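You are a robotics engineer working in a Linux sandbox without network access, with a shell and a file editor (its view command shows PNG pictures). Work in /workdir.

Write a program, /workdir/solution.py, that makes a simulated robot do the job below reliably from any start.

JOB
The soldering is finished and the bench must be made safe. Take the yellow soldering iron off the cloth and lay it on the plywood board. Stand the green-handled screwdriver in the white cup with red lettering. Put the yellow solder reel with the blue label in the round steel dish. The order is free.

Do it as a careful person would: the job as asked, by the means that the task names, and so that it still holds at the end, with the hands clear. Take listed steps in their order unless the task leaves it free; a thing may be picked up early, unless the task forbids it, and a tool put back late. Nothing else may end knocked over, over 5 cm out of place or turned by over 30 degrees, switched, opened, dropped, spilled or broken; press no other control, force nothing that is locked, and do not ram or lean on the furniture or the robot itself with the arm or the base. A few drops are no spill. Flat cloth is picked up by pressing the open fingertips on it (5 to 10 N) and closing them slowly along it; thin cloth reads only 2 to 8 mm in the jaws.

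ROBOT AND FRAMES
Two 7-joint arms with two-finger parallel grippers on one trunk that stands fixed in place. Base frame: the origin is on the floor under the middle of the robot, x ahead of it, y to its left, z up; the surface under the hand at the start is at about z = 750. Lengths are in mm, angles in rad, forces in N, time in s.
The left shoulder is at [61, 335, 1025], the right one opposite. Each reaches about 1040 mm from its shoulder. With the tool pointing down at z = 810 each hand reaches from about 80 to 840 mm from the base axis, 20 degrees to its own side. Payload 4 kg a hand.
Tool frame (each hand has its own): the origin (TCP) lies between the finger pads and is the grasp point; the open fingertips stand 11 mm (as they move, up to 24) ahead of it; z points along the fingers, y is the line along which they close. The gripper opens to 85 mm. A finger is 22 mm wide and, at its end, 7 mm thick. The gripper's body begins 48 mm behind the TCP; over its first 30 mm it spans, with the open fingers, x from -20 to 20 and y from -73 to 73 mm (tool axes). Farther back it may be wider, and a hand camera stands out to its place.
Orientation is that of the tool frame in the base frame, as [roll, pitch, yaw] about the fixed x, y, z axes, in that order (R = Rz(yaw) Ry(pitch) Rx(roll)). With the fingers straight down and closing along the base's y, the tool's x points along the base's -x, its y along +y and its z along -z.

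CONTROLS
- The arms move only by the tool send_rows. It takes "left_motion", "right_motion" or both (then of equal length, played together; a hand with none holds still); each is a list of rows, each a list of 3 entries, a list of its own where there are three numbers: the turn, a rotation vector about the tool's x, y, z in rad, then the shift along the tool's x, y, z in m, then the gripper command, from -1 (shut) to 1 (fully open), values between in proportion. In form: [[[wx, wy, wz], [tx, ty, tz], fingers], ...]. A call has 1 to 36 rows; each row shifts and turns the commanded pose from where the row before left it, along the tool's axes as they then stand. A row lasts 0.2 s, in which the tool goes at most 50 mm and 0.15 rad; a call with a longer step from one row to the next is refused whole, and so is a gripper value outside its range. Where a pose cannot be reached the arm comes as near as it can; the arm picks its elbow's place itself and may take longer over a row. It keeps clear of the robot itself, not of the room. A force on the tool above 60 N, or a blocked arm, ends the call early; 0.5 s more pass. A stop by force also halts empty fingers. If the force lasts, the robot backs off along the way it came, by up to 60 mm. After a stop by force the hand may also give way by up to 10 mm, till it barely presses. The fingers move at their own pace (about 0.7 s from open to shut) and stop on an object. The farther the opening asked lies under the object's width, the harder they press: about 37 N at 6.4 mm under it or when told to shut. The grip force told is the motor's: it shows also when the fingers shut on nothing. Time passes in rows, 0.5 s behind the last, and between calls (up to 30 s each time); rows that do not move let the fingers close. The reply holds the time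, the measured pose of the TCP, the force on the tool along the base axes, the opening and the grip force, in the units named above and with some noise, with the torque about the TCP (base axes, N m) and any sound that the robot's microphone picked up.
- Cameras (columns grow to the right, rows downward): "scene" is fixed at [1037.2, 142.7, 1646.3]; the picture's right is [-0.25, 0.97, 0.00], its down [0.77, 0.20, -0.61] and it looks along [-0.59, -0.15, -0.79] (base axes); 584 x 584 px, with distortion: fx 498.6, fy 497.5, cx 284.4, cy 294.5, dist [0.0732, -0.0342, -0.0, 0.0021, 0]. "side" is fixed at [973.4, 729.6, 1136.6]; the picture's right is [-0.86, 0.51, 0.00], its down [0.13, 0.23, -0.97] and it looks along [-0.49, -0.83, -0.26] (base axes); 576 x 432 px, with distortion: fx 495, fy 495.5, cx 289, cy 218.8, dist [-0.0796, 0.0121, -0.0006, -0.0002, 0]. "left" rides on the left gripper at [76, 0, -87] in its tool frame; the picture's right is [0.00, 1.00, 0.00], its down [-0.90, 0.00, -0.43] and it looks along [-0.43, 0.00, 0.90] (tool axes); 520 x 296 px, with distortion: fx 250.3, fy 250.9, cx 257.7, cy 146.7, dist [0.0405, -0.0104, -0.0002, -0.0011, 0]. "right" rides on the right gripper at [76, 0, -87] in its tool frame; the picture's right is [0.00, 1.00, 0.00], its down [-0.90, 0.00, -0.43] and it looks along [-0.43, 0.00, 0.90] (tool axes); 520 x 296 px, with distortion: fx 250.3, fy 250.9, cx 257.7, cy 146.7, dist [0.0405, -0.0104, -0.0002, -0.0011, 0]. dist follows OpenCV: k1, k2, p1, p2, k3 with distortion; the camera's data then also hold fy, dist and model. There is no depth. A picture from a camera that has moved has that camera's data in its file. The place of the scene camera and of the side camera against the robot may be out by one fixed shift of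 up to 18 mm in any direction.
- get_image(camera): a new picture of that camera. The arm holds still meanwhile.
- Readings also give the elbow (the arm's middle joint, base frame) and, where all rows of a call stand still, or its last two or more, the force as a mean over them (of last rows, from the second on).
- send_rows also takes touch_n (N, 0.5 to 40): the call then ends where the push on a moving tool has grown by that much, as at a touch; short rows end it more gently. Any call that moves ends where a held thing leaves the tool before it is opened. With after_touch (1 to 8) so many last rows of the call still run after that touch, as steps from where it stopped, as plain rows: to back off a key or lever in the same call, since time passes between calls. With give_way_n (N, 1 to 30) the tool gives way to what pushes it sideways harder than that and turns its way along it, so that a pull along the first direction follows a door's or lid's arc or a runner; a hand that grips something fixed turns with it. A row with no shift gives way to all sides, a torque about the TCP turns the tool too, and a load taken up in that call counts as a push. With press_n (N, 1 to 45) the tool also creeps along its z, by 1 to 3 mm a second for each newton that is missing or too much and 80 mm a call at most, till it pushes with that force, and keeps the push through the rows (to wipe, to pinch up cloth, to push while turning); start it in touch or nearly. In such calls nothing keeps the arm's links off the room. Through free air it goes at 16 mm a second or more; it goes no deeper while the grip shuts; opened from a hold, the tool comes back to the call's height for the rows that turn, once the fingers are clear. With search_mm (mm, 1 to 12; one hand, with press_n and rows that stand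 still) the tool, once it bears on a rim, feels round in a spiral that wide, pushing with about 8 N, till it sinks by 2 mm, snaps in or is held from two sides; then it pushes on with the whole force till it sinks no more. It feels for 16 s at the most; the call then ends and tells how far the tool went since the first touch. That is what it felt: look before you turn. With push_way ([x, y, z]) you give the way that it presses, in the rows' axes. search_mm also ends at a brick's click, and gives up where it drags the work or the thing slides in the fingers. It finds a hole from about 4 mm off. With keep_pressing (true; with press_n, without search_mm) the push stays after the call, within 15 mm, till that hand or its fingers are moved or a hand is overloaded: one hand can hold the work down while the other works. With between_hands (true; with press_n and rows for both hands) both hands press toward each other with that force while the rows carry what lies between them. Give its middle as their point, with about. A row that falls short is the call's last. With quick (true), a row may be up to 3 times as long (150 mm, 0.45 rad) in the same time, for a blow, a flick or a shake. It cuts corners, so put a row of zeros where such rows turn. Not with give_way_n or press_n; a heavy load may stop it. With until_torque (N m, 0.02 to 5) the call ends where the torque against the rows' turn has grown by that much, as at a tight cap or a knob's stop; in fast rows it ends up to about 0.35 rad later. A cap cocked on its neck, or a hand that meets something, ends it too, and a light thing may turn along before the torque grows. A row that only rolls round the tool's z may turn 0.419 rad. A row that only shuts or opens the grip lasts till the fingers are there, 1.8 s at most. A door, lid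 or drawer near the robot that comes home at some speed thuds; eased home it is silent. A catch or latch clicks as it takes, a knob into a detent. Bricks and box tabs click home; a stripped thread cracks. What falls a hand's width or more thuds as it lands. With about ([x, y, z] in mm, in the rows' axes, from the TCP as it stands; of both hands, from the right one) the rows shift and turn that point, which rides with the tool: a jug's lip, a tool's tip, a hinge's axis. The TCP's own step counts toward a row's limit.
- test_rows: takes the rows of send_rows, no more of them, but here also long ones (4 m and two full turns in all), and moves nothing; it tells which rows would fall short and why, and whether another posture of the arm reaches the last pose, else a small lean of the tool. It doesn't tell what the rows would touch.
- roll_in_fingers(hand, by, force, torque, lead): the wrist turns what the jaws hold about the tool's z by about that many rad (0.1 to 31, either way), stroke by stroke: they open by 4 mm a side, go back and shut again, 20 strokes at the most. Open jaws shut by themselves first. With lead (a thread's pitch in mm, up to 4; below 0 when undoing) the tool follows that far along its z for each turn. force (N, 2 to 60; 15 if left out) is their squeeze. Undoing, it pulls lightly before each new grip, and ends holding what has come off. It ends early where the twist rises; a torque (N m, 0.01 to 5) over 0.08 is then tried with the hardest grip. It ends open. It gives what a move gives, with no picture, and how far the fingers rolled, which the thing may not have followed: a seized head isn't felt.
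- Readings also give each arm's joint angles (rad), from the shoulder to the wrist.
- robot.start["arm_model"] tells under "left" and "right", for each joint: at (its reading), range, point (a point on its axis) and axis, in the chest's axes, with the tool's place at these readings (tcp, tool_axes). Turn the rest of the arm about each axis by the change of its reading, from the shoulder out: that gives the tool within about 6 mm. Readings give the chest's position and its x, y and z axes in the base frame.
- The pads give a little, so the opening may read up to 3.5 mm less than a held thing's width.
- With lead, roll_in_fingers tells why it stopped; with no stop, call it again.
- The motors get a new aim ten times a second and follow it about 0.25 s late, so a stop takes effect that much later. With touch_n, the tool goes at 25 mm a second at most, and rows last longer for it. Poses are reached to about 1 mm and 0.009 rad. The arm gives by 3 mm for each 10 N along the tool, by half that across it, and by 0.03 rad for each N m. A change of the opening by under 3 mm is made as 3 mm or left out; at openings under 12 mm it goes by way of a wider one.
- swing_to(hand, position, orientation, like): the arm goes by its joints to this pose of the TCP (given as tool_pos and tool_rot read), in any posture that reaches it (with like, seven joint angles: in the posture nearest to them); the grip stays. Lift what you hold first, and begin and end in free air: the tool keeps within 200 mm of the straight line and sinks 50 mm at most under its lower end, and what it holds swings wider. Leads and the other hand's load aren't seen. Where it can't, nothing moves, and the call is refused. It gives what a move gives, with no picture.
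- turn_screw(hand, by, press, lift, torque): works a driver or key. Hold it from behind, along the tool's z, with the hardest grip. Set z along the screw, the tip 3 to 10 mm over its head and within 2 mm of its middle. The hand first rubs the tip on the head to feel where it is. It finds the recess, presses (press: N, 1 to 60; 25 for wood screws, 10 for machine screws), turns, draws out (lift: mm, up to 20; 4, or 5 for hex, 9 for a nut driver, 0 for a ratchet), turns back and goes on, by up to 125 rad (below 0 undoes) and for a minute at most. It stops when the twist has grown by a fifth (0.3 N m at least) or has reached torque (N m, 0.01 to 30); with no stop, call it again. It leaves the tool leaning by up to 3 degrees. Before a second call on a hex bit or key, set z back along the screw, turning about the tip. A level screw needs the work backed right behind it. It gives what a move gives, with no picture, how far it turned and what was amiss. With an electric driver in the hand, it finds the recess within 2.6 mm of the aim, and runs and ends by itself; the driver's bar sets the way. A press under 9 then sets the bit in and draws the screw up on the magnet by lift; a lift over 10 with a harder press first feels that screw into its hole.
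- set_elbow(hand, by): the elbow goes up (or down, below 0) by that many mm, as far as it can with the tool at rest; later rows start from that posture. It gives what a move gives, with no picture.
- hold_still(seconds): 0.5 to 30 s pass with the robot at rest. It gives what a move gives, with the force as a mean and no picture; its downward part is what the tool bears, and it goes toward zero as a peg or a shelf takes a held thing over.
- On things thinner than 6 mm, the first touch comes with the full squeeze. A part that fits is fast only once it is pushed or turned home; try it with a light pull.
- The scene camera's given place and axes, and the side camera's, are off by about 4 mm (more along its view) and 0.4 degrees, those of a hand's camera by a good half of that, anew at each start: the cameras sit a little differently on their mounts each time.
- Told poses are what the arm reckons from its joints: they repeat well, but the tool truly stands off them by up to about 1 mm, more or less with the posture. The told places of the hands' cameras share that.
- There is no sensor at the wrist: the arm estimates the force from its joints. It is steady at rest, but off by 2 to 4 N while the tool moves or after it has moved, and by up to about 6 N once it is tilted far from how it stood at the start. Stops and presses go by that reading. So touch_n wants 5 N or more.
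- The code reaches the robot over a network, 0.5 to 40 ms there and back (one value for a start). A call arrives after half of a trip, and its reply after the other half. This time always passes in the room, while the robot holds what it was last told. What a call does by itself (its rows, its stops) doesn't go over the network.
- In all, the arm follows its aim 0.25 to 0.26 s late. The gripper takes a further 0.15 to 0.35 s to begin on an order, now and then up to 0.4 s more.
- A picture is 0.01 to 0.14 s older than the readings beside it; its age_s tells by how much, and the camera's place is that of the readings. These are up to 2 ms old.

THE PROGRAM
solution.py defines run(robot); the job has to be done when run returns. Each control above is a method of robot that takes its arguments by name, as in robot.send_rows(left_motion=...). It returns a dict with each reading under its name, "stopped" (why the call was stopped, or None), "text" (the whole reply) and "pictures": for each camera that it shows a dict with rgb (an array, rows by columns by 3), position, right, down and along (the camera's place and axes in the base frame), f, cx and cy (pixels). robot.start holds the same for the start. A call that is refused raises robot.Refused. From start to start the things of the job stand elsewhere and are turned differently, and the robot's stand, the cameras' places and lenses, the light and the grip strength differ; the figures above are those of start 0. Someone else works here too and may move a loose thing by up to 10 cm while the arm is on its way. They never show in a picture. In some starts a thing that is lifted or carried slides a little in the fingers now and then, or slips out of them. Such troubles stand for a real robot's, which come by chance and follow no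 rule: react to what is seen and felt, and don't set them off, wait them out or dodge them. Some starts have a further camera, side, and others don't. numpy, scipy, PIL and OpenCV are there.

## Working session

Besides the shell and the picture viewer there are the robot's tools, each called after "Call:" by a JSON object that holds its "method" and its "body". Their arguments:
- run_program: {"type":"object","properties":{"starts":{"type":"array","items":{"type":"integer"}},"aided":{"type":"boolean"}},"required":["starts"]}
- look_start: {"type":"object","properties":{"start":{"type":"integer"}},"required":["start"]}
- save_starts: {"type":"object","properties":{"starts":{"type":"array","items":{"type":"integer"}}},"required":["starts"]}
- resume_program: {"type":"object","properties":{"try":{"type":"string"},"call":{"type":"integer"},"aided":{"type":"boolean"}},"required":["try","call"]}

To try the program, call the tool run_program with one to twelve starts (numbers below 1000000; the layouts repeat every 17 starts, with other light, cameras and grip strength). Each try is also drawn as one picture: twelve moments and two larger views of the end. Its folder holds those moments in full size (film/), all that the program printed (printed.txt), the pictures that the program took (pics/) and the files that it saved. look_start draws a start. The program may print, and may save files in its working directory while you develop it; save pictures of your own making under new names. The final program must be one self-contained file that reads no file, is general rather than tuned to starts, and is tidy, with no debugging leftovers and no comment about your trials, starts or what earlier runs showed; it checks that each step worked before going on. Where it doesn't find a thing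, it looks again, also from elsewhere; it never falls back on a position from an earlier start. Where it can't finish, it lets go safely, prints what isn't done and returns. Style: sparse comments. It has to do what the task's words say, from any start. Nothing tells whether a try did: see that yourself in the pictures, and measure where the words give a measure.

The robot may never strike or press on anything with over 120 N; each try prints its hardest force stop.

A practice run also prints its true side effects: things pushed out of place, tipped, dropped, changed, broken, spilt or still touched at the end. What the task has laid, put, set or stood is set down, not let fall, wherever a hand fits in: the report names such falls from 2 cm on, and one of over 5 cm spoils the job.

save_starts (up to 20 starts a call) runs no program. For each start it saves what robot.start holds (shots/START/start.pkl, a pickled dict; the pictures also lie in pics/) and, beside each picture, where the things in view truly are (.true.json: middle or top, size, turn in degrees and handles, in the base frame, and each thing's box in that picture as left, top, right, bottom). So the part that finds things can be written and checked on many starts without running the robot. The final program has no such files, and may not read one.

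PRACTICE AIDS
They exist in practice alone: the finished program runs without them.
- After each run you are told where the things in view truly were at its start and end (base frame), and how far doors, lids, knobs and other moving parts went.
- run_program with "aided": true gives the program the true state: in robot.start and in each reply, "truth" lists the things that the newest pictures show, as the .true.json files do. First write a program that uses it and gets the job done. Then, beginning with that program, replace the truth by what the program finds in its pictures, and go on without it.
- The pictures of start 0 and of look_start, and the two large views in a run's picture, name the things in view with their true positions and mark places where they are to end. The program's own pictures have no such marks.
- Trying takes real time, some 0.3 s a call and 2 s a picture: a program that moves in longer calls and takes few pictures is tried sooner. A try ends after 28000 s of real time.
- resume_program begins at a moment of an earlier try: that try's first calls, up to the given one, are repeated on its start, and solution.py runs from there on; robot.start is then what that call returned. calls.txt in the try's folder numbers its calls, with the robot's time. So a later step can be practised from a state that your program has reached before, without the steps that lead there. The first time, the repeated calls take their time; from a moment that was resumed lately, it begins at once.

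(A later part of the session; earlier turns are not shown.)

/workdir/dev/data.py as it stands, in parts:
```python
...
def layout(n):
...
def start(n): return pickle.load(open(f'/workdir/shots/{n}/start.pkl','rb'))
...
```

```bash
cd /workdir; ls; ls dev src runs; cat src/a_head.py src/b_see.py
```

```text
dev
pics
runs
shots
solution.py
src
start0
viz
dev:
base.py
col.py
data.py
ev.py
kin.py
list.py
meas0.py
mont.py

runs:
002_start0
003_start0
004_start0
005_start0
006_start0
008_start1
008_start10
008_start12
008_start13
008_start15
008_start16
008_start2
008_start3
008_start4
008_start5
008_start6
008_start7

src:
a_head.py
b_see.py
"""Makes the soldering bench safe: iron on the board, reel in the dish, screwdriver in the cup.

Lengths are in mm and angles in rad, in the robot's base frame unless a name says otherwise.
"""
from collections import namedtuple

import cv2
import numpy as np
from scipy.spatial.transform import Rotation

TABLE = 750.0
UP = np.array([0.0, 0.0, 1.0])
BENCH_MIDDLE, BENCH_HALF = np.array([570.0, 40.0]), np.array([420.0, 640.0])

Found = namedtuple("Found", "pos yaw score grow")


class Trouble(Exception):
    """A step did not work out."""


def unit(v):
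    return np.asarray(v, float) / np.linalg.norm(v)


def heading(yaw):
    return np.array([np.cos(yaw), np.sin(yaw), 0.0])


def turn(axis, angle):
    return Rotation.from_rotvec(np.asarray(axis, float) * angle).as_matrix()


def wrap(angle):
    return (angle + np.pi) % (2 * np.pi) - np.pi


def ramp(x, zero, one):
    return np.clip((x - zero) / (one - zero), 0, 1)


def apart(p, q):
    return float(np.linalg.norm(np.subtract(p, q)[:2]))


# ---------------------------------------------------------------- seeing

class View:
    """A picture with its camera, and soft maps of the colours that matter."""

    def __init__(self, picture):
        self.eye = np.array(picture["position"], float)
        self.axes = np.array([picture["right"], picture["down"], picture["along"]], float)
        self.focal = np.array([picture["f"], picture.get("fy", picture["f"])])
        self.centre = np.array([picture["cx"], picture["cy"]])
        self.dist = np.array(picture.get("dist", np.zeros(5)), float)
        rgb = cv2.GaussianBlur(np.asarray(picture["rgb"], np.float32), (0, 0), 0.6) + 4
        r, b = np.log(rgb[..., 0] / rgb[..., 1]), np.log(rgb[..., 2] / rgb[..., 1])
        level = rgb.max(axis=2)
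        plain = ramp(np.hypot(r - 0.03, b + 0.02), 0.21, 0.12)
        self.maps = {
            "yellow": ramp(b - 0.5 * np.abs(r), -0.40, -0.58) * ramp(r, 0.45, 0.3) * ramp(r, -0.25, -0.12)
            * ramp(level, 70, 110),
            "blue": ramp(b - r, 0.25, 0.6) * ramp(b, 0.05, 0.2) * ramp(level, 60, 90),
            "green": ramp(r, 0.0, -0.22) * ramp(b, -0.08, -0.25) * ramp(level, 25, 45),
            "brown": ramp(r + 0.25 * b, 0.14, 0.24) * ramp(r, 0.8, 0.65) * ramp(b, 0.0, -0.1),
            "grey": plain * ramp(level, 55, 85),
            "white": plain * ramp(level, 105, 160),
        }
        self.seen = np.ones(level.shape, np.uint8)

    def pixels(self, points):
        q = (np.asarray(points, float) - self.eye) @ self.axes.T
        depth = np.maximum(q[..., 2], 1e-3)
        x, y = np.clip(q[..., 0] / depth, -1.6, 1.6), np.clip(q[..., 1] / depth, -1.6, 1.6)
        k1, k2, p1, p2, k3 = self.dist
        rr = x * x + y * y
        radial = 1 + rr * (k1 + rr * (k2 + rr * k3))
        return np.stack([x * radial + 2 * p1 * x * y + p2 * (rr + 2 * x * x),
                         y * radial + p1 * (rr + 2 * y * y) + 2 * p2 * x * y], -1) * self.focal + self.centre

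    def hide(self, points):
        """Ignores the part of the picture that a convex body covers."""
        cv2.fillConvexPoly(self.seen, cv2.convexHull(self.pixels(points).round().astype(np.int32)), 0)

    def sample(self, colour, xy, z):
        """The colour map at a 2-d array of places on the level z; NaN where they are not seen."""
        image = np.where(self.seen, self.maps[colour], np.nan).astype(np.float32)
        uv = self.pixels(np.concatenate([xy, np.full(xy.shape[:-1] + (1,), z)], -1)).astype(np.float32)
        return cv2.remap(image, uv, None, cv2.INTER_LINEAR, borderValue=np.nan)

    def share(self, colour, points):
        points = np.asarray(points, float)
        return float(seen_mean(self.sample(colour, points[None, :, :2], points[0, 2]))[0])


def seen_mean(values):
    return np.nansum(values, -1) / np.maximum(np.isfinite(values).sum(-1), 1)


def circle(n):
    angles = np.arange(n) * 2 * np.pi / n
    return np.c_[np.cos(angles), np.sin(angles)]


def ring(centre, radius, n=24):
    return centre + np.c_[circle(n) * radius, np.zeros(n)]


class Round:
    """An upright round thing, described on the level of its top."""
    yaws = [0.0]

    def __init__(self, colour, z, radius, foot_radius, height, band):
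        self.colour, self.z, self.band = colour, z, band
        self.radius, self.foot_radius, self.height = radius, foot_radius, height

    def outline(self, view, centres, yaw, z):
        normals = circle(48)
        shrink = self.height / max(view.eye[2] - z + self.height, self.height + 1)
        foot = ((view.eye[:2] - centres) * shrink)[:, None] + normals * self.foot_radius * (1 - shrink)
        beyond = (foot * normals).sum(-1, keepdims=True) > self.radius
        return centres[:, None] + np.where(beyond, foot, normals * self.radius), normals

    def core(self):
        return np.r_[circle(8) * self.radius * 0.65, circle(4) * self.radius * 0.35]


class Oblong:
    """A rectangle seen from above; its yaw points to the front end."""

    def __init__(self, colour, z, length, width, band, ends=(1, -1)):
        self.colour, self.z, self.band, self.length, self.width = colour, z, band, length, width
        self.yaws = np.radians(np.arange(0, 360 / len(ends), 6))
        along = np.linspace(-0.45, 0.45, 16) * length
        across = np.linspace(-0.5, 0.5, 6) * (width - 2 * band)
        self.points = np.array([(a, s * width / 2) for s in (1, -1) for a in along]
                               + [(s * length / 2, a) for s in ends for a in across])
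        self.normals = np.array([(0, s) for s in (1, -1) for _ in along] + [(s, 0) for s in ends for _ in across])

    def outline(self, view, centres, yaw, z):
        spin = turn(UP, yaw)[:2, :2]
        return centres[:, None] + self.points @ spin.T, self.normals @ spin.T

    def core(self):
        return np.c_[np.linspace(-0.4, 0.4, 8) * self.length, np.zeros(8)]


SHAPES = {
    "iron": Oblong("yellow", TABLE + 12, 108, 22, 5, ends=(1,)),
    "board": Oblong("brown", TABLE + 16, 266, 108, 8),
    "screwdriver": Oblong("green", TABLE + 7, 50, 13.5, 4),
    "cup": Round("white", TABLE + 105, 47.5, 45, 105, 5),
    "dish": Round("grey", TABLE + 14, 32.5, 27, 14, 4),
    "reel": Round("blue", TABLE + 26, 22.5, 0, 0, 4),
}


def contrast(shape, view, centres, yaw, z, read):
    """How well the shape's colour fills its outline, and nothing round it, at each of the centres."""
    points, normals = shape.outline(view, centres, yaw, z)
    step = read(points - shape.band * normals) - read(points + shape.band * normals)
    core = read(centres[:, None] + shape.core() @ turn(UP, yaw)[:2, :2].T)
    filled = 1 if shape.colour == "white" else 0.6 + 0.4 * np.where(np.isnan(core).all(-1), 1, seen_mean(core))
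    return seen_mean(step) * filled * ramp(np.isfinite(step).mean(-1), 0.1, 0.35)


def refine(shape, view, centre, yaw, z):
    """Pulls the outline onto the colour's edge; also gives by how much the edge lies farther out."""
    grow = 0.0
    for span in (1.6, 1.1, 0.8):
        points, normals = shape.outline(view, centre[None], yaw, z)
        points = points[0]
        offsets = grow + np.linspace(-span, span, 41) * shape.band
        profile = view.sample(shape.colour, points[:, None] + offsets[:, None] * normals[:, None], z)
        drop = np.maximum(profile[:, :-4] - profile[:, 4:], 0)
        good = np.isfinite(drop).all(1) & (drop.sum(1) > 1.2)
        if good.sum() < 8:
            break
        sharp = drop[good] ** 3
        edge = sharp @ offsets[2:-2] / sharp.sum(1)
        arm, n = (points - centre)[good], normals[good]
        terms = np.c_[n, (arm[:, 0] * n[:, 1] - arm[:, 1] * n[:, 0]) / 50, np.ones(len(n))]
        weight, prior = np.ones(len(n)), np.diag([0.05, 0.05, 0.05 if len(shape.yaws) > 1 else 1e6, 0.5])
        for _ in range(6):
            step = np.linalg.solve(terms.T * weight @ terms + prior, terms.T * weight @ edge)
            weight = 1 / (1 + ((edge - terms @ step) / (0.2 * shape.band)) ** 2)
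        centre, yaw, grow = centre + step[:2], yaw + step[2] / 50, step[3]
    return centre, yaw, grow


def detect(view, name, near=None, within=140.0, z=None):
    """The best fit of a thing in the picture, near a place or anywhere on the bench; None if there is none."""
    shape = SHAPES[name]
    z = shape.z if z is None else z
    middle, half = (BENCH_MIDDLE, BENCH_HALF) if near is None else (np.asarray(near)[:2], np.full(2, within))
    cell, edge = shape.band / 3, half + (180 if name == "board" else 90)
    grid = np.stack(np.meshgrid(*[np.arange(m - e, m + e, cell) for m, e in zip(middle, edge)], indexing="ij"), -1)
    plan = view.sample(shape.colour, grid, z)

    def read(xy):
        index = np.rint((xy - grid[0, 0]) / cell).astype(int)
        return plan[index[..., 0].clip(0, len(plan) - 1), index[..., 1].clip(0, plan.shape[1] - 1)]

    if isinstance(shape, Round):
        size, least = 2 * shape.radius, 0.12
    else:
        size, least = 0.7 * shape.width, 0.45
    density = cv2.blur(np.nan_to_num(plan), (int(size / cell),) * 2)
    centres = grid[::2, ::2][(density[::2, ::2] > least) & (np.abs(grid[::2, ::2] - middle) <= half).all(-1)]
    if not len(centres):
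        return None
    scores = np.array([contrast(shape, view, centres, yaw, z, read) for yaw in shape.yaws])
    if name == "reel":
        scores *= 0.5 + 0.5 * ramp(seen_mean(view.sample("yellow", centres[:30000, None] + circle(24) * 24.5, z)),
                                   0, 0.3)
    i, j = np.unravel_index(scores.argmax(), scores.shape)
    centre, yaw, grow = refine(shape, view, centres[j], shape.yaws[i], z)
    pos = np.r_[centre, z]
    if name == "screwdriver":
        yaw = screwdriver_way(view, pos, yaw)
    return Found(pos, wrap(yaw), float(scores[i, j]), float(grow))


def screwdriver_way(view, pos, yaw):
    """The yaw toward the blade: the white cap lies behind the green grip, a small green cone ahead of it."""
    def votes(way):
        u = heading(way)
        return (view.share("green", pos + np.outer(np.arange(36, 41), u))
                + 0.7 * view.share("white", pos - np.outer(np.arange(27, 33), u)))
    return max(yaw, yaw + np.pi, key=votes)
```

```bash
cd /workdir; cat dev/base.py dev/data.py dev/ev.py dev/mont.py dev/kin.py; cat solution.py | tail -120
```

```text
import pickle
import numpy as np
from scipy.spatial.transform import Rotation as Rot

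def unit(v):
    v = np.asarray(v, float); return v / np.linalg.norm(v)

def down(yaw=0.0, lean=0.0):
    """camera looks toward azimuth yaw; lean>0 points the fingers toward that azimuth"""
    return Rot.from_euler('z', yaw).as_matrix() @ Rot.from_euler('y', -lean).as_matrix() @ np.diag([-1., 1, -1])

class B:
    def __init__(s, robot):
        s.r = robot; s.last = robot.start; s.grip = {h: min(1, robot.start[h+'_width']/42.5-1) for h in ('left','right')}; s.n = 0
        s.truth = {}
        s.note(robot.start)
    def note(s, rep):
        s.last = rep if 'left_tool_pos' in rep else s.last
        for t in rep.get('truth', []) or []:
            s.truth[t['name']] = t
    def pose(s, h):
        return np.array(s.last[h+'_tool_pos'], float), Rot.from_euler('xyz', s.last[h+'_tool_rot']).as_matrix()
    def rows(s, h, way, step=40, turn=0.13, g=None):
        p, R = s.pose(h); out = []
        g = s.grip[h] if g is None else g
        for q, Q in way:
            q = np.asarray(q, float); Q = R if Q is None else Q
            w = Rot.from_matrix(R.T @ Q).as_rotvec()
            n = max(1, int(np.ceil(max(np.linalg.norm(q-p)/step, np.linalg.norm(w)/turn))))
            d = (q-p)/n; dR = Rot.from_rotvec(w/n).as_matrix()
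            for i in range(n):
                out.append([(w/n).tolist(), (R.T@d/1000).tolist(), g]); R = R@dR
            p = q
        return out
    def send(s, h, rows, **kw):
        for i in range(0, len(rows), 36):
            rep = s.r.send_rows(**{h+'_motion': rows[i:i+36]}, **kw); s.note(rep)
            s.grip[h] = rows[i:i+36][-1][2]
            if rep['stopped']: print('STOP', rep['stopped']); break
        return rep
    def go(s, h, p, R=None, step=40, turn=0.13, g=None, **kw):
        rep = s.send(h, s.rows(h, [(p, R)], step, turn, g), **kw)
        q, Q = s.pose(h)
        print(h, 'go', np.round(p, 1), 'err', np.round(q-p, 1), 'rot', None if R is None else round(float(Rot.from_matrix(Q.T@R).magnitude()), 3), 'F', rep[h+'_ft_force'], 'w', rep[h+'_width'], 'gf', rep[h+'_gripper_force'], 'q', rep[h+'_joint angles'], 't', rep['clock'])
        return rep
    def fingers(s, h, mm):
        rep = s.send(h, [[[0,0,0],[0,0,0], float(np.clip(mm/42.5-1, -1, 1))]])
        print(h, 'fingers', mm, '->', rep[h+'_width'], rep[h+'_gripper_force'], rep[h+'_ft_force'], np.round(s.pose(h)[0],1), rep['clock'])
        return rep
    def pic(s, cam, tag=''):
        rep = s.r.get_image(camera=cam); s.note(rep)
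        pickle.dump(dict(rep), open(f'p{s.n:02d}_{cam}_{tag}.pkl', 'wb')); s.n += 1
        return rep

def ext(w): return 11 + np.sqrt(57.15**2 - (w/2-5.5)**2) - 43.5
def rz(a): return Rot.from_euler('z', a).as_matrix()
def ry(a): return Rot.from_euler('y', a).as_matrix()
def wrap(a): return (a+np.pi) % (2*np.pi) - np.pi
def ik(h, p, R, psi=0.0):
    s = 1 if h == 'left' else -1
    S = np.array([60, 335*s, 1025.]); a, b = 420.8, 314.3
    W = p - 309.5*R[:, 2]; d = np.linalg.norm(W-S); n = (W-S)/d
    if not 245 < d < 733: return None
    q4 = np.arccos((d*d-a*a-b*b)/(2*a*b)); al = (d*d+a*a-b*b)/(2*d)
    up = unit([0, 0, 1]-n*n[2])
    E = S + n*al + np.sqrt(a*a-al*al)*(up*np.cos(psi)+np.cross(n, up)*np.sin(psi))
    u = (E-S)/a; y = unit(np.cross(u, W-E))
    F = np.c_[np.cross(y, u), y, u]
    q1, q2, q3 = Rot.from_matrix(F).as_euler('ZYZ')
    if abs(q3) > np.pi/2: q1, q2, q3 = wrap(q1+np.pi), -q2, wrap(q3+np.pi)
    q5, q6, q7 = Rot.from_matrix((F@ry(q4)).T@R@np.diag([-1., -1, 1])).as_euler('ZYZ')
    return np.array([-s*q1, q2, s*q3, q4, s*q5, q6, s*q7])
def swing(b, h, p, R, psi=0):
    q = ik(h, np.array(p, float), R, psi); print('like', np.round(q, 2))
    r = b.r.swing_to(hand=h, position=[float(v) for v in p], orientation=Rot.from_matrix(R).as_euler('xyz').tolist(), like=q.tolist()); b.note(r)
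    print('swing', r['stopped'], np.round(b.pose(h)[0]-p, 1), r[h+'_joint angles'], r['clock'])
import pickle,glob,json,numpy as np,os
NAMES={'soldering iron':'iron','plywood work board':'board','green screwdriver':'driver','white tool cup':'cup','solder reel':'reel','steel parts dish':'dish'}
def layout(n):
    th={}
    for f in glob.glob(f'/workdir/shots/{n%17}/pics/*.true.json'):
        for t in json.load(open(f))['things']:
            if t['name'] in NAMES: th[NAMES[t['name']]]=t
    out={}
    for k,t in th.items():
        c=np.array(t['centre'],float); a=np.radians(t['yaw']); u=np.array([np.cos(a),np.sin(a),0]); v=np.array([-u[1],u[0],0])
        if k=='reel': c=c+v*15
        if k=='iron': c=c+np.array([18.5,-39,0])
        out[k]=(c,u)
    return out
def start(n): return pickle.load(open(f'/workdir/shots/{n}/start.pkl','rb'))
def closeups(n):
    for f in sorted(glob.glob(f'/workdir/runs/008_start{n}/p*.pkl')):
        d=pickle.load(open(f,'rb')); cam,p=list(d['pictures'].items())[0]
        yield os.path.basename(f)[4:-4].split('_')[1],cam,p
RUNS=[1,2,3,4,5,6,7,10,12,13,15,16]
import sys,time; sys.path.insert(0,'dev')
from data import *
exec(open('src/a_head.py').read()+open('src/b_see.py').read())
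np.set_printoptions(precision=1,suppress=True,linewidth=200)
def fingers(v):
    v.seen[185:,:190]=0; v.seen[185:,330:]=0; return v
key={'iron':'iron','board':'board','screwdriver':'driver','cup':'cup','dish':'dish','reel':'reel'}
def line(f,L,k):
    if f is None: return '   none        '
    c,u=L[key[k]]
    if k=='screwdriver': c=c-u*22.75
    d=f.pos[:2]-c[:2]; ya=wrap(f.yaw-np.arctan2(u[1],u[0]))
    if k=='board': ya=wrap(2*ya)/2
    return d,np.degrees(ya) if k in('iron','board','screwdriver') else 0,f.score,f.grow
if __name__=='__main__':
  if sys.argv[1]=='close':
    for k in key:
        print(k)
        out=[]
        for n in RUNS:
            L=layout(n); C={t:(cam,p) for t,cam,p in closeups(n)}
            t=time.time(); f=detect(fingers(View(C[k][1])),k,L[key[k]][0]); r=line(f,L,k)
            out.append(f'{n}:{r[0]} y{r[1]:.0f} s{r[2]:.2f} g{r[3]:.1f}')
        print('  ',' | '.join(out),f'{time.time()-t:.2f}s')
  else:
    for cam in sys.argv[2:]:
      for k in key:
        good=[];bad=[];t0=time.time()
        for n in range(37):
            L=layout(n); p=start(n)['pictures'].get(cam)
            if p is None: continue
            v=View(p)
            if cam in('left','right'): fingers(v)
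            f=detect(v,k)
            if f is None: bad.append((n,0)); continue
            r=line(f,L,k)
            (good if np.linalg.norm(r[0])<45 else bad).append((n,round(r[2],2),round(np.linalg.norm(r[0])),f.pos[:2].round().astype(int).tolist()))
        print(cam,k,'good',len(good),'min',sorted(g[1] for g in good)[:5],'maxerr',max([g[2] for g in good]+[0]),'BAD',[(b[0],b[1],*b[3:]) for b in sorted(bad,key=lambda b:-b[1])[:5]],f'{(time.time()-t0)/37:.2f}s')
import sys,pickle,cv2,numpy as np
def load(f):
    if f.endswith('.pkl'):
        d=pickle.load(open(f,'rb')); return list(d['pictures'].values())[0]['rgb'][...,::-1].copy()
    return cv2.imread(f)
def mont(ims,out,cols,scale=1,labels=None):
    ims=[cv2.resize(i,None,fx=scale,fy=scale,interpolation=cv2.INTER_CUBIC if scale>1 else cv2.INTER_AREA) if scale!=1 else i.copy() for i in ims]
    h=max(i.shape[0] for i in ims); w=max(i.shape[1] for i in ims)
    W=np.zeros((h*((len(ims)+cols-1)//cols),w*cols,3),np.uint8)
    for k,i in enumerate(ims):
        if labels: cv2.putText(i,str(labels[k]),(3,12),0,0.42,(0,0,0),3); cv2.putText(i,str(labels[k]),(3,12),0,0.42,(0,255,255),1)
        W[(k//cols)*h:(k//cols)*h+i.shape[0],(k%cols)*w:(k%cols)*w+i.shape[1]]=i
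    cv2.imwrite(out,W)
if __name__=='__main__':
    out,cols,scale=sys.argv[1],int(sys.argv[2]),float(sys.argv[3])
    fs=sys.argv[4:]
    mont([load(f) for f in fs],out,cols,scale,[f.split('/')[-1] for f in fs])
import numpy as np, pickle
from scipy.spatial.transform import Rotation as Rot
class Arm:
    def __init__(s, start, h):
        m = start['arm_model'][h]
        C = np.array(start['chest axes']).T; c = np.array(start['chest position'])
        s.at = np.array(m['at']); s.lo, s.hi = np.array(m['range']).T
        s.pt = np.array(m['point'])@C.T + c; s.ax = np.array(m['axis'])@C.T
        s.ax /= np.linalg.norm(s.ax,axis=1)[:,None]
        s.tcp = C@m['tcp'] + c; s.R = C@np.array(m['tool_axes']).T
    def fk(s, q):
        R = np.eye(3); t = np.zeros(3); P=[]; A=[]
        Rs = Rot.from_rotvec(s.ax*(q-s.at)[:,None]).as_matrix()
        for i in range(7):
            P.append(R@s.pt[i]+t); A.append(R@s.ax[i])
            t = t + R@(s.pt[i]-Rs[i]@s.pt[i]); R = R@Rs[i]
        return R@s.tcp+t, R@s.R, np.array(P), np.array(A)
if __name__=='__main__':
    st = pickle.load(open('shots/0/start.pkl','rb'))
    np.set_printoptions(precision=3,suppress=True)
    for h in ('left','right'):
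        a = Arm(st,h); p,R,P,A = a.fk(np.zeros(7)); print(h,p,R,P,A,sep='\n')
    a=Arm(st,'left')
    for q in ([0.234, 1.398, -1.141, 0.532, 1.548, 1.08, 2.304],[-0.543, 0.866, -1.761, 1.778, 0.841, 1.578, 1.836]):
        p,R,P,A=a.fk(np.array(q)); print(p,P[3],P[5])
import pickle
import numpy as np
from scipy.spatial.transform import Rotation as Rot

def unit(v):
    v = np.asarray(v, float); return v / np.linalg.norm(v)

def down(yaw=0.0, lean=0.0):
    """camera looks toward azimuth yaw; lean>0 points the fingers toward that azimuth"""
    return Rot.from_euler('z', yaw).as_matrix() @ Rot.from_euler('y', -lean).as_matrix() @ np.diag([-1., 1, -1])

class B:
    def __init__(s, robot):
        s.r = robot; s.last = robot.start; s.grip = {h: min(1, robot.start[h+'_width']/42.5-1) for h in ('left','right')}; s.n = 0
        s.truth = {}
        s.note(robot.start)
    def note(s, rep):
        s.last = rep if 'left_tool_pos' in rep else s.last
        for t in rep.get('truth', []) or []:
            s.truth[t['name']] = t
    def pose(s, h):
        return np.array(s.last[h+'_tool_pos'], float), Rot.from_euler('xyz', s.last[h+'_tool_rot']).as_matrix()
    def rows(s, h, way, step=40, turn=0.13, g=None):
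        p, R = s.pose(h); out = []
        g = s.grip[h] if g is None else g
        for q, Q in way:
            q = np.asarray(q, float); Q = R if Q is None else Q
            w = Rot.from_matrix(R.T @ Q).as_rotvec()
            n = max(1, int(np.ceil(max(np.linalg.norm(q-p)/step, np.linalg.norm(w)/turn))))
            d = (q-p)/n; dR = Rot.from_rotvec(w/n).as_matrix()
            for i in range(n):
                out.append([(w/n).tolist(), (R.T@d/1000).tolist(), g]); R = R@dR
            p = q
        return out
    def send(s, h, rows, **kw):
        for i in range(0, len(rows), 36):
            rep = s.r.send_rows(**{h+'_motion': rows[i:i+36]}, **kw); s.note(rep)
            s.grip[h] = rows[i:i+36][-1][2]
            if rep['stopped']: print('STOP', rep['stopped']); break
        return rep
    def go(s, h, p, R=None, step=40, turn=0.13, g=None, **kw):
        rep = s.send(h, s.rows(h, [(p, R)], step, turn, g), **kw)
        q, Q = s.pose(h)
        print(h, 'go', np.round(p, 1), 'err', np.round(q-p, 1), 'rot', None if R is None else round(float(Rot.from_matrix(Q.T@R).magnitude()), 3), 'F', rep[h+'_ft_force'], 'w', rep[h+'_width'], 'gf', rep[h+'_gripper_force'], 'q', rep[h+'_joint angles'], 't', rep['clock'])
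        return rep
    def fingers(s, h, mm):
        rep = s.send(h, [[[0,0,0],[0,0,0], float(np.clip(mm/42.5-1, -1, 1))]])
        print(h, 'fingers', mm, '->', rep[h+'_width'], rep[h+'_gripper_force'], rep[h+'_ft_force'], np.round(s.pose(h)[0],1), rep['clock'])
        return rep
    def pic(s, cam, tag=''):
        rep = s.r.get_image(camera=cam); s.note(rep)
        pickle.dump(dict(rep), open(f'p{s.n:02d}_{cam}_{tag}.pkl', 'wb')); s.n += 1
        return rep

def ext(w): return 11 + np.sqrt(57.15**2 - (w/2-5.5)**2) - 43.5
def rz(a): return Rot.from_euler('z', a).as_matrix()
def ry(a): return Rot.from_euler('y', a).as_matrix()
def wrap(a): return (a+np.pi) % (2*np.pi) - np.pi
def ik(h, p, R, psi=0.0):
    s = 1 if h == 'left' else -1
    S = np.array([60, 335*s, 1025.]); a, b = 420.8, 314.3
    W = p - 309.5*R[:, 2]; d = np.linalg.norm(W-S); n = (W-S)/d
    if not 245 < d < 733: return None
    q4 = np.arccos((d*d-a*a-b*b)/(2*a*b)); al = (d*d+a*a-b*b)/(2*d)
    up = unit([0, 0, 1]-n*n[2])
    E = S + n*al + np.sqrt(a*a-al*al)*(up*np.cos(psi)+np.cross(n, up)*np.sin(psi))
    u = (E-S)/a; y = unit(np.cross(u, W-E))
    F = np.c_[np.cross(y, u), y, u]
    q1, q2, q3 = Rot.from_matrix(F).as_euler('ZYZ')
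    if abs(q3) > np.pi/2: q1, q2, q3 = wrap(q1+np.pi), -q2, wrap(q3+np.pi)
    q5, q6, q7 = Rot.from_matrix((F@ry(q4)).T@R@np.diag([-1., -1, 1])).as_euler('ZYZ')
    return np.array([-s*q1, q2, s*q3, q4, s*q5, q6, s*q7])
def swing(b, h, p, R, psi=0):
    q = ik(h, np.array(p, float), R, psi); print('like', np.round(q, 2))
    r = b.r.swing_to(hand=h, position=[float(v) for v in p], orientation=Rot.from_matrix(R).as_euler('xyz').tolist(), like=q.tolist()); b.note(r)
    print('swing', r['stopped'], np.round(b.pose(h)[0]-p, 1), r[h+'_joint angles'], r['clock'])

def run(robot):
    b = B(robot)
    cam = np.array([76, 0, -87.]); al = unit([-0.43, 0.0, 0.90]); dn = unit([-0.9,0,-0.43])
    def pose(c, dist, yaw, lean=0):
        R = down(yaw, lean)
        return np.array(c) - R@(cam + dist*unit(al-0.25*dn)), R
    def look(h, name, dist, yaw, lean=0, dz=0):
        p,R=pose(np.array(b.truth[name]['centre'])+[0,0,dz],dist,yaw,lean)
        b.go(h,p,R); b.pic(h,name.split()[-1])
    swing(b,'right',[330,-480,1100],down(np.pi))
    swing(b,'left',[400,200,1100],down(np.pi)); b.pic('left','survey')
    look('left','solder reel',230,np.pi)
    look('left','steel parts dish',230,np.pi)
    b.go('left',[450,150,1000],down(np.pi/2))
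    look('left','plywood work board',330,np.pi/2)
    R=down(np.pi/2); R=ry(-0.45)@R
    c=np.array(b.truth['soldering iron']['centre'])+[18,-20,0]
    b.go('left',c-R[:,2]*140,R); b.pic('left','iron')
    b.go('left',[450,300,1050],down(np.pi/2))
    b.go('left',[330,480,1100],down(np.pi)); b.pic('scene','free')
    b.go('right',[400,-100,1100],down(np.pi)); b.pic('right','survey')
    look('right','white tool cup',240,np.pi,0,52)
    look('right','green screwdriver',250,np.pi)
```

```bash
cd /workdir; python3 - <<'E'
import sys; sys.path.insert(0,'dev')
from data import *
import numpy as np
np.set_printoptions(precision=0,suppress=True,linewidth=200)
for n in range(17):
    L=layout(n)
    s=start(n)
    print(n,' '.join(f"{k[:4]}{L[k][0][:2].round().astype(int).tolist()}"+(f"@{np.degrees(np.arctan2(L[k][1][1],L[k][1][0])):.0f}" if k in('driver','reel') else '') for k in ('driver','cup','reel','dish','iron','board') if k in L), list(s['pictures']))
s=start(0)
print({k:(v if k not in('pictures','arm_model','text') else '...') for k,v in s.items()})
print(s['arm_model']['left'])
E
cat runs/006_start0/calls.txt | head -60; ls runs/006_start0 runs/006_start0/pics
```

```text
0 driv[472, -157]@148 cup[342, -108] reel[308, 195]@86 dish[403, 108] iron[872, 26] boar[694, -20] ['scene', 'right', 'left', 'side']
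1 driv[232, 4]@-103 cup[344, -154] reel[444, 352]@11 dish[392, 195] iron[822, 76] boar[644, 30] ['scene', 'right', 'left', 'side']
2 driv[278, 48]@-45 cup[425, -322] reel[422, 391]@-179 dish[405, 160] iron[822, 126] boar[644, 80] ['scene', 'right', 'left', 'side']
3 driv[345, -63]@73 cup[263, -218] reel[262, 253]@59 dish[374, 136] iron[822, 76] boar[644, 30] ['scene', 'right', 'left', 'side']
4 driv[355, -27]@97 cup[335, -177] reel[258, 210]@7 dish[446, -84] iron[822, 76] boar[644, 30] ['scene', 'right', 'left', 'side']
5 driv[344, 174]@106 cup[272, -30] reel[275, 305]@34 dish[394, 393] iron[822, 126] boar[644, 80] ['scene', 'right', 'left', 'side']
6 driv[372, 158]@175 cup[293, -241] reel[286, 95]@-86 dish[390, 34] iron[822, 76] boar[644, 30] ['scene', 'right', 'left', 'side']
7 driv[283, -217]@-150 cup[391, -113] reel[384, 234]@-126 dish[355, 141] iron[822, 76] boar[644, 30] ['scene', 'right', 'left', 'side']
8 driv[272, 56]@145 cup[329, -115] reel[405, 390]@176 dish[373, 13] iron[822, 76] boar[644, 30] ['scene', 'right', 'left', 'side']
9 driv[442, -166]@-117 cup[276, -88] reel[395, 323]@176 dish[333, 184] iron[822, 126] boar[644, 80] ['scene', 'right', 'left', 'side']
10 driv[334, 21]@117 cup[427, -227] reel[356, 134]@-117 dish[398, -90] iron[872, 76] boar[694, 30] ['scene', 'right', 'left', 'side']
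11 driv[373, 50]@-88 cup[336, -185] reel[248, 133]@20 dish[280, -65] iron[822, 76] boar[644, 30] ['scene', 'right', 'left', 'side']
12 driv[456, -134]@70 cup[310, -101] reel[239, 165]@138 dish[429, 361] iron[822, 126] boar[644, 80] ['scene', 'right', 'left', 'side']
13 driv[255, 131]@124 cup[259, -21] reel[445, 502]@168 dish[291, 307] iron[822, 126] boar[644, 80] ['scene', 'right', 'left', 'side']
14 driv[442, -189]@-83 cup[263, -123] reel[274, 160]@160 dish[413, 225] iron[822, 76] boar[644, 30] ['scene', 'right', 'left', 'side']
15 driv[455, -15]@-164 cup[427, -279] reel[459, 116]@14 dish[308, 208] iron[872, 26] boar[694, -20] ['scene', 'right', 'left', 'side']
16 driv[266, 25]@-37 cup[403, -89] reel[351, 299]@133 dish[398, 182] iron[822, 76] boar[644, 30] ['scene', 'right', 'left', 'side']
{'stopped': None, 'text': '...', 'clock': 0.0, 'left_tool_pos': [429.6, 163.5, 1139.3], 'left_tool_rot': [-3.142, 0.0, -3.14], 'left_ft_force': [0.0, 0.0, 0.0], 'left_moment': [0.0, 0.0, 0.0], 'left_width': 85.3, 'left_gripper_force': 0.0, 'left_joint angles': [0.105, 0.248, -0.433, 1.297, 0.103, 1.62, 2.62], 'left_elbow': [160.9, 325.1, 1433.0], 'right_tool_pos': [345.9, -147.8, 1169.5], 'right_tool_rot': [3.141, 0.0, -3.142], 'right_ft_force': [0.0, 0.0, 0.0], 'right_moment': [0.0, 0.0, 0.0], 'right_width': 85.3, 'right_gripper_force': 0.0, 'right_joint angles': [0.515, 0.065, -0.054, 1.396, 0.003, 1.681, 2.574], 'right_elbow': [86.0, -321.1, 1445.0], 'chest position': [0.1, 0.0, 1024.7], 'chest axes': [[1.0, 0.0004, 0.0], [-0.0004, 1.0, 0.0], [0.0, 0.0, 1.0]], 'pictures': '...', 'arm_model': '...'}
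{'at': [0.10455, 0.24853, -0.43302, 1.29661, 0.10367, 1.61914, 2.61974], 'range': [[-3.05433, 3.05433], [-2.19911, 2.19911], [-3.05433, 3.05433], [0.03491, 2.53073], [-3.05433, 3.05433], [-2.04204, 2.04204], [-3.05433, 3.05433]], 'point': [[60.0, 330.0, -128.4], [60.6, 335.3, 0.0], [112.7, 336.3, 203.9], [161.0, 325.4, 408.5], [338.4, 216.3, 419.1], [430.0, 163.5, 424.1], [429.9, 163.4, 256.7]], 'axis': [[0.0, 0.0, -1.0], [0.1044, 0.9945, 0.0], [0.2446, -0.0257, 0.9693], [0.4993, 0.8603, -0.1032], [0.8664, -0.4971, 0.0476], [0.4977, 0.8674, 0.0001], [-0.0006, 0.0004, -1.0]], 'slides': [False, False, False, False, False, False, False], 'tcp': [429.8, 163.5, 114.6], 'tool_axes': [[-1.0, -0.0009, 0.0006], [-0.0009, 1.0, 0.0004], [-0.0006, 0.0004, -1.0]]}
1 5.1 s swing_to
2 6.3 s send_rows
3 7.6 s send_rows
4 7.7 s get_image
5 7.7 s get_image
6 8.5 s send_rows
7 8.5 s get_image
8 8.6 s get_image
9 9.7 s send_rows
10 9.8 s get_image
11 12.5 s send_rows
12 12.6 s get_image
13 13.9 s send_rows
14 14.0 s get_image
15 14.0 s get_image
16 16.2 s send_rows
17 16.2 s get_image
18 17.2 s send_rows
19 17.2 s get_image
20 21.0 s send_rows
21 21.0 s get_image
22 21.1 s get_image
23 26.6 s send_rows
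24 28.3 s send_rows
25 28.4 s get_image
26 28.4 s get_image
27 31.1 s send_rows
28 32.5 s send_rows
29 35.1 s swing_to
30 36.4 s send_rows
31 36.5 s get_image
32 38.0 s send_rows
33 38.0 s get_image
34 40.8 s send_rows
35 41.9 s send_rows
36 42.0 s get_image
37 42.0 s get_image
38 43.2 s send_rows
39 45.3 s send_rows
40 45.3 s get_image
41 45.4 s get_image
42 48.7 s send_rows
43 48.7 s get_image
44 48.8 s get_image
45 48.8 s get_image
46 51.4 s send_rows
47 51.5 s get_image
48 51.5 s get_image
49 55.9 s send_rows
50 55.9 s get_image
51 56.0 s get_image
52 56.0 s get_image
53 57.2 s send_rows
54 57.2 s get_image
55 59.0 s send_rows
56 60.3 s send_rows
57 60.3 s get_image
58 60.4 s get_image
59 60.4 s get_image
60 66.0 s hold_still
runs/006_start0:
calls.txt
film
film.png
p00_left_r.pkl
p01_scene_.pkl
p02_left_r.pkl
p03_scene_.pkl
p04_left_around.pkl
p05_left_held.pkl
p06_left_up.pkl
p07_side_.pkl
p08_left_over.pkl
p09_left_over2.pkl
p10_left_in.pkl
p11_side_.pkl
p12_left_after.pkl
p13_side_.pkl
p14_right_pre.pkl
p15_right_pre2.pkl
p16_right_held.pkl
p17_side_.pkl
p18_right_up.pkl
p19_side_.pkl
p20_right_over.pkl
p21_side_.pkl
p22_scene_.pkl
p23_right_in.pkl
p24_side_.pkl
p25_right_in2.pkl
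p26_side_.pkl
p27_scene_.pkl
p28_right_open.pkl
p29_right_after.pkl
p30_side_.pkl
p31_scene_.pkl
p32_scene_.pkl
pics
printed.txt
solution.py

runs/006_start0/pics:
000_left.json
000_left.png
000_right.json
000_right.png
000_scene.json
000_scene.png
000_side.json
000_side.png
005_left.json
005_left.png
006_scene.json
006_scene.png
008_left.json
008_left.png
009_scene.json
009_scene.png
011_left.json
011_left.png
013_left.json
013_left.png
016_left.json
016_left.png
017_side.json
017_side.png
019_left.json
019_left.png
021_left.json
021_left.png
024_left.json
024_left.png
025_side.json
025_side.png
029_left.json
029_left.png
030_side.json
030_side.png
036_right.json
036_right.png
039_right.json
039_right.png
042_right.json
042_right.png
043_side.json
043_side.png
047_right.json
047_right.png
048_side.json
048_side.png
051_right.json
051_right.png
052_side.json
052_side.png
053_scene.json
053_scene.png
055_right.json
055_right.png
056_side.json
056_side.png
059_right.json
059_right.png
060_side.json
060_side.png
061_scene.json
061_scene.png
063_right.json
063_right.png
066_right.json
066_right.png
067_side.json
067_side.png
068_scene.json
068_scene.png
071_scene.json
071_scene.png
```

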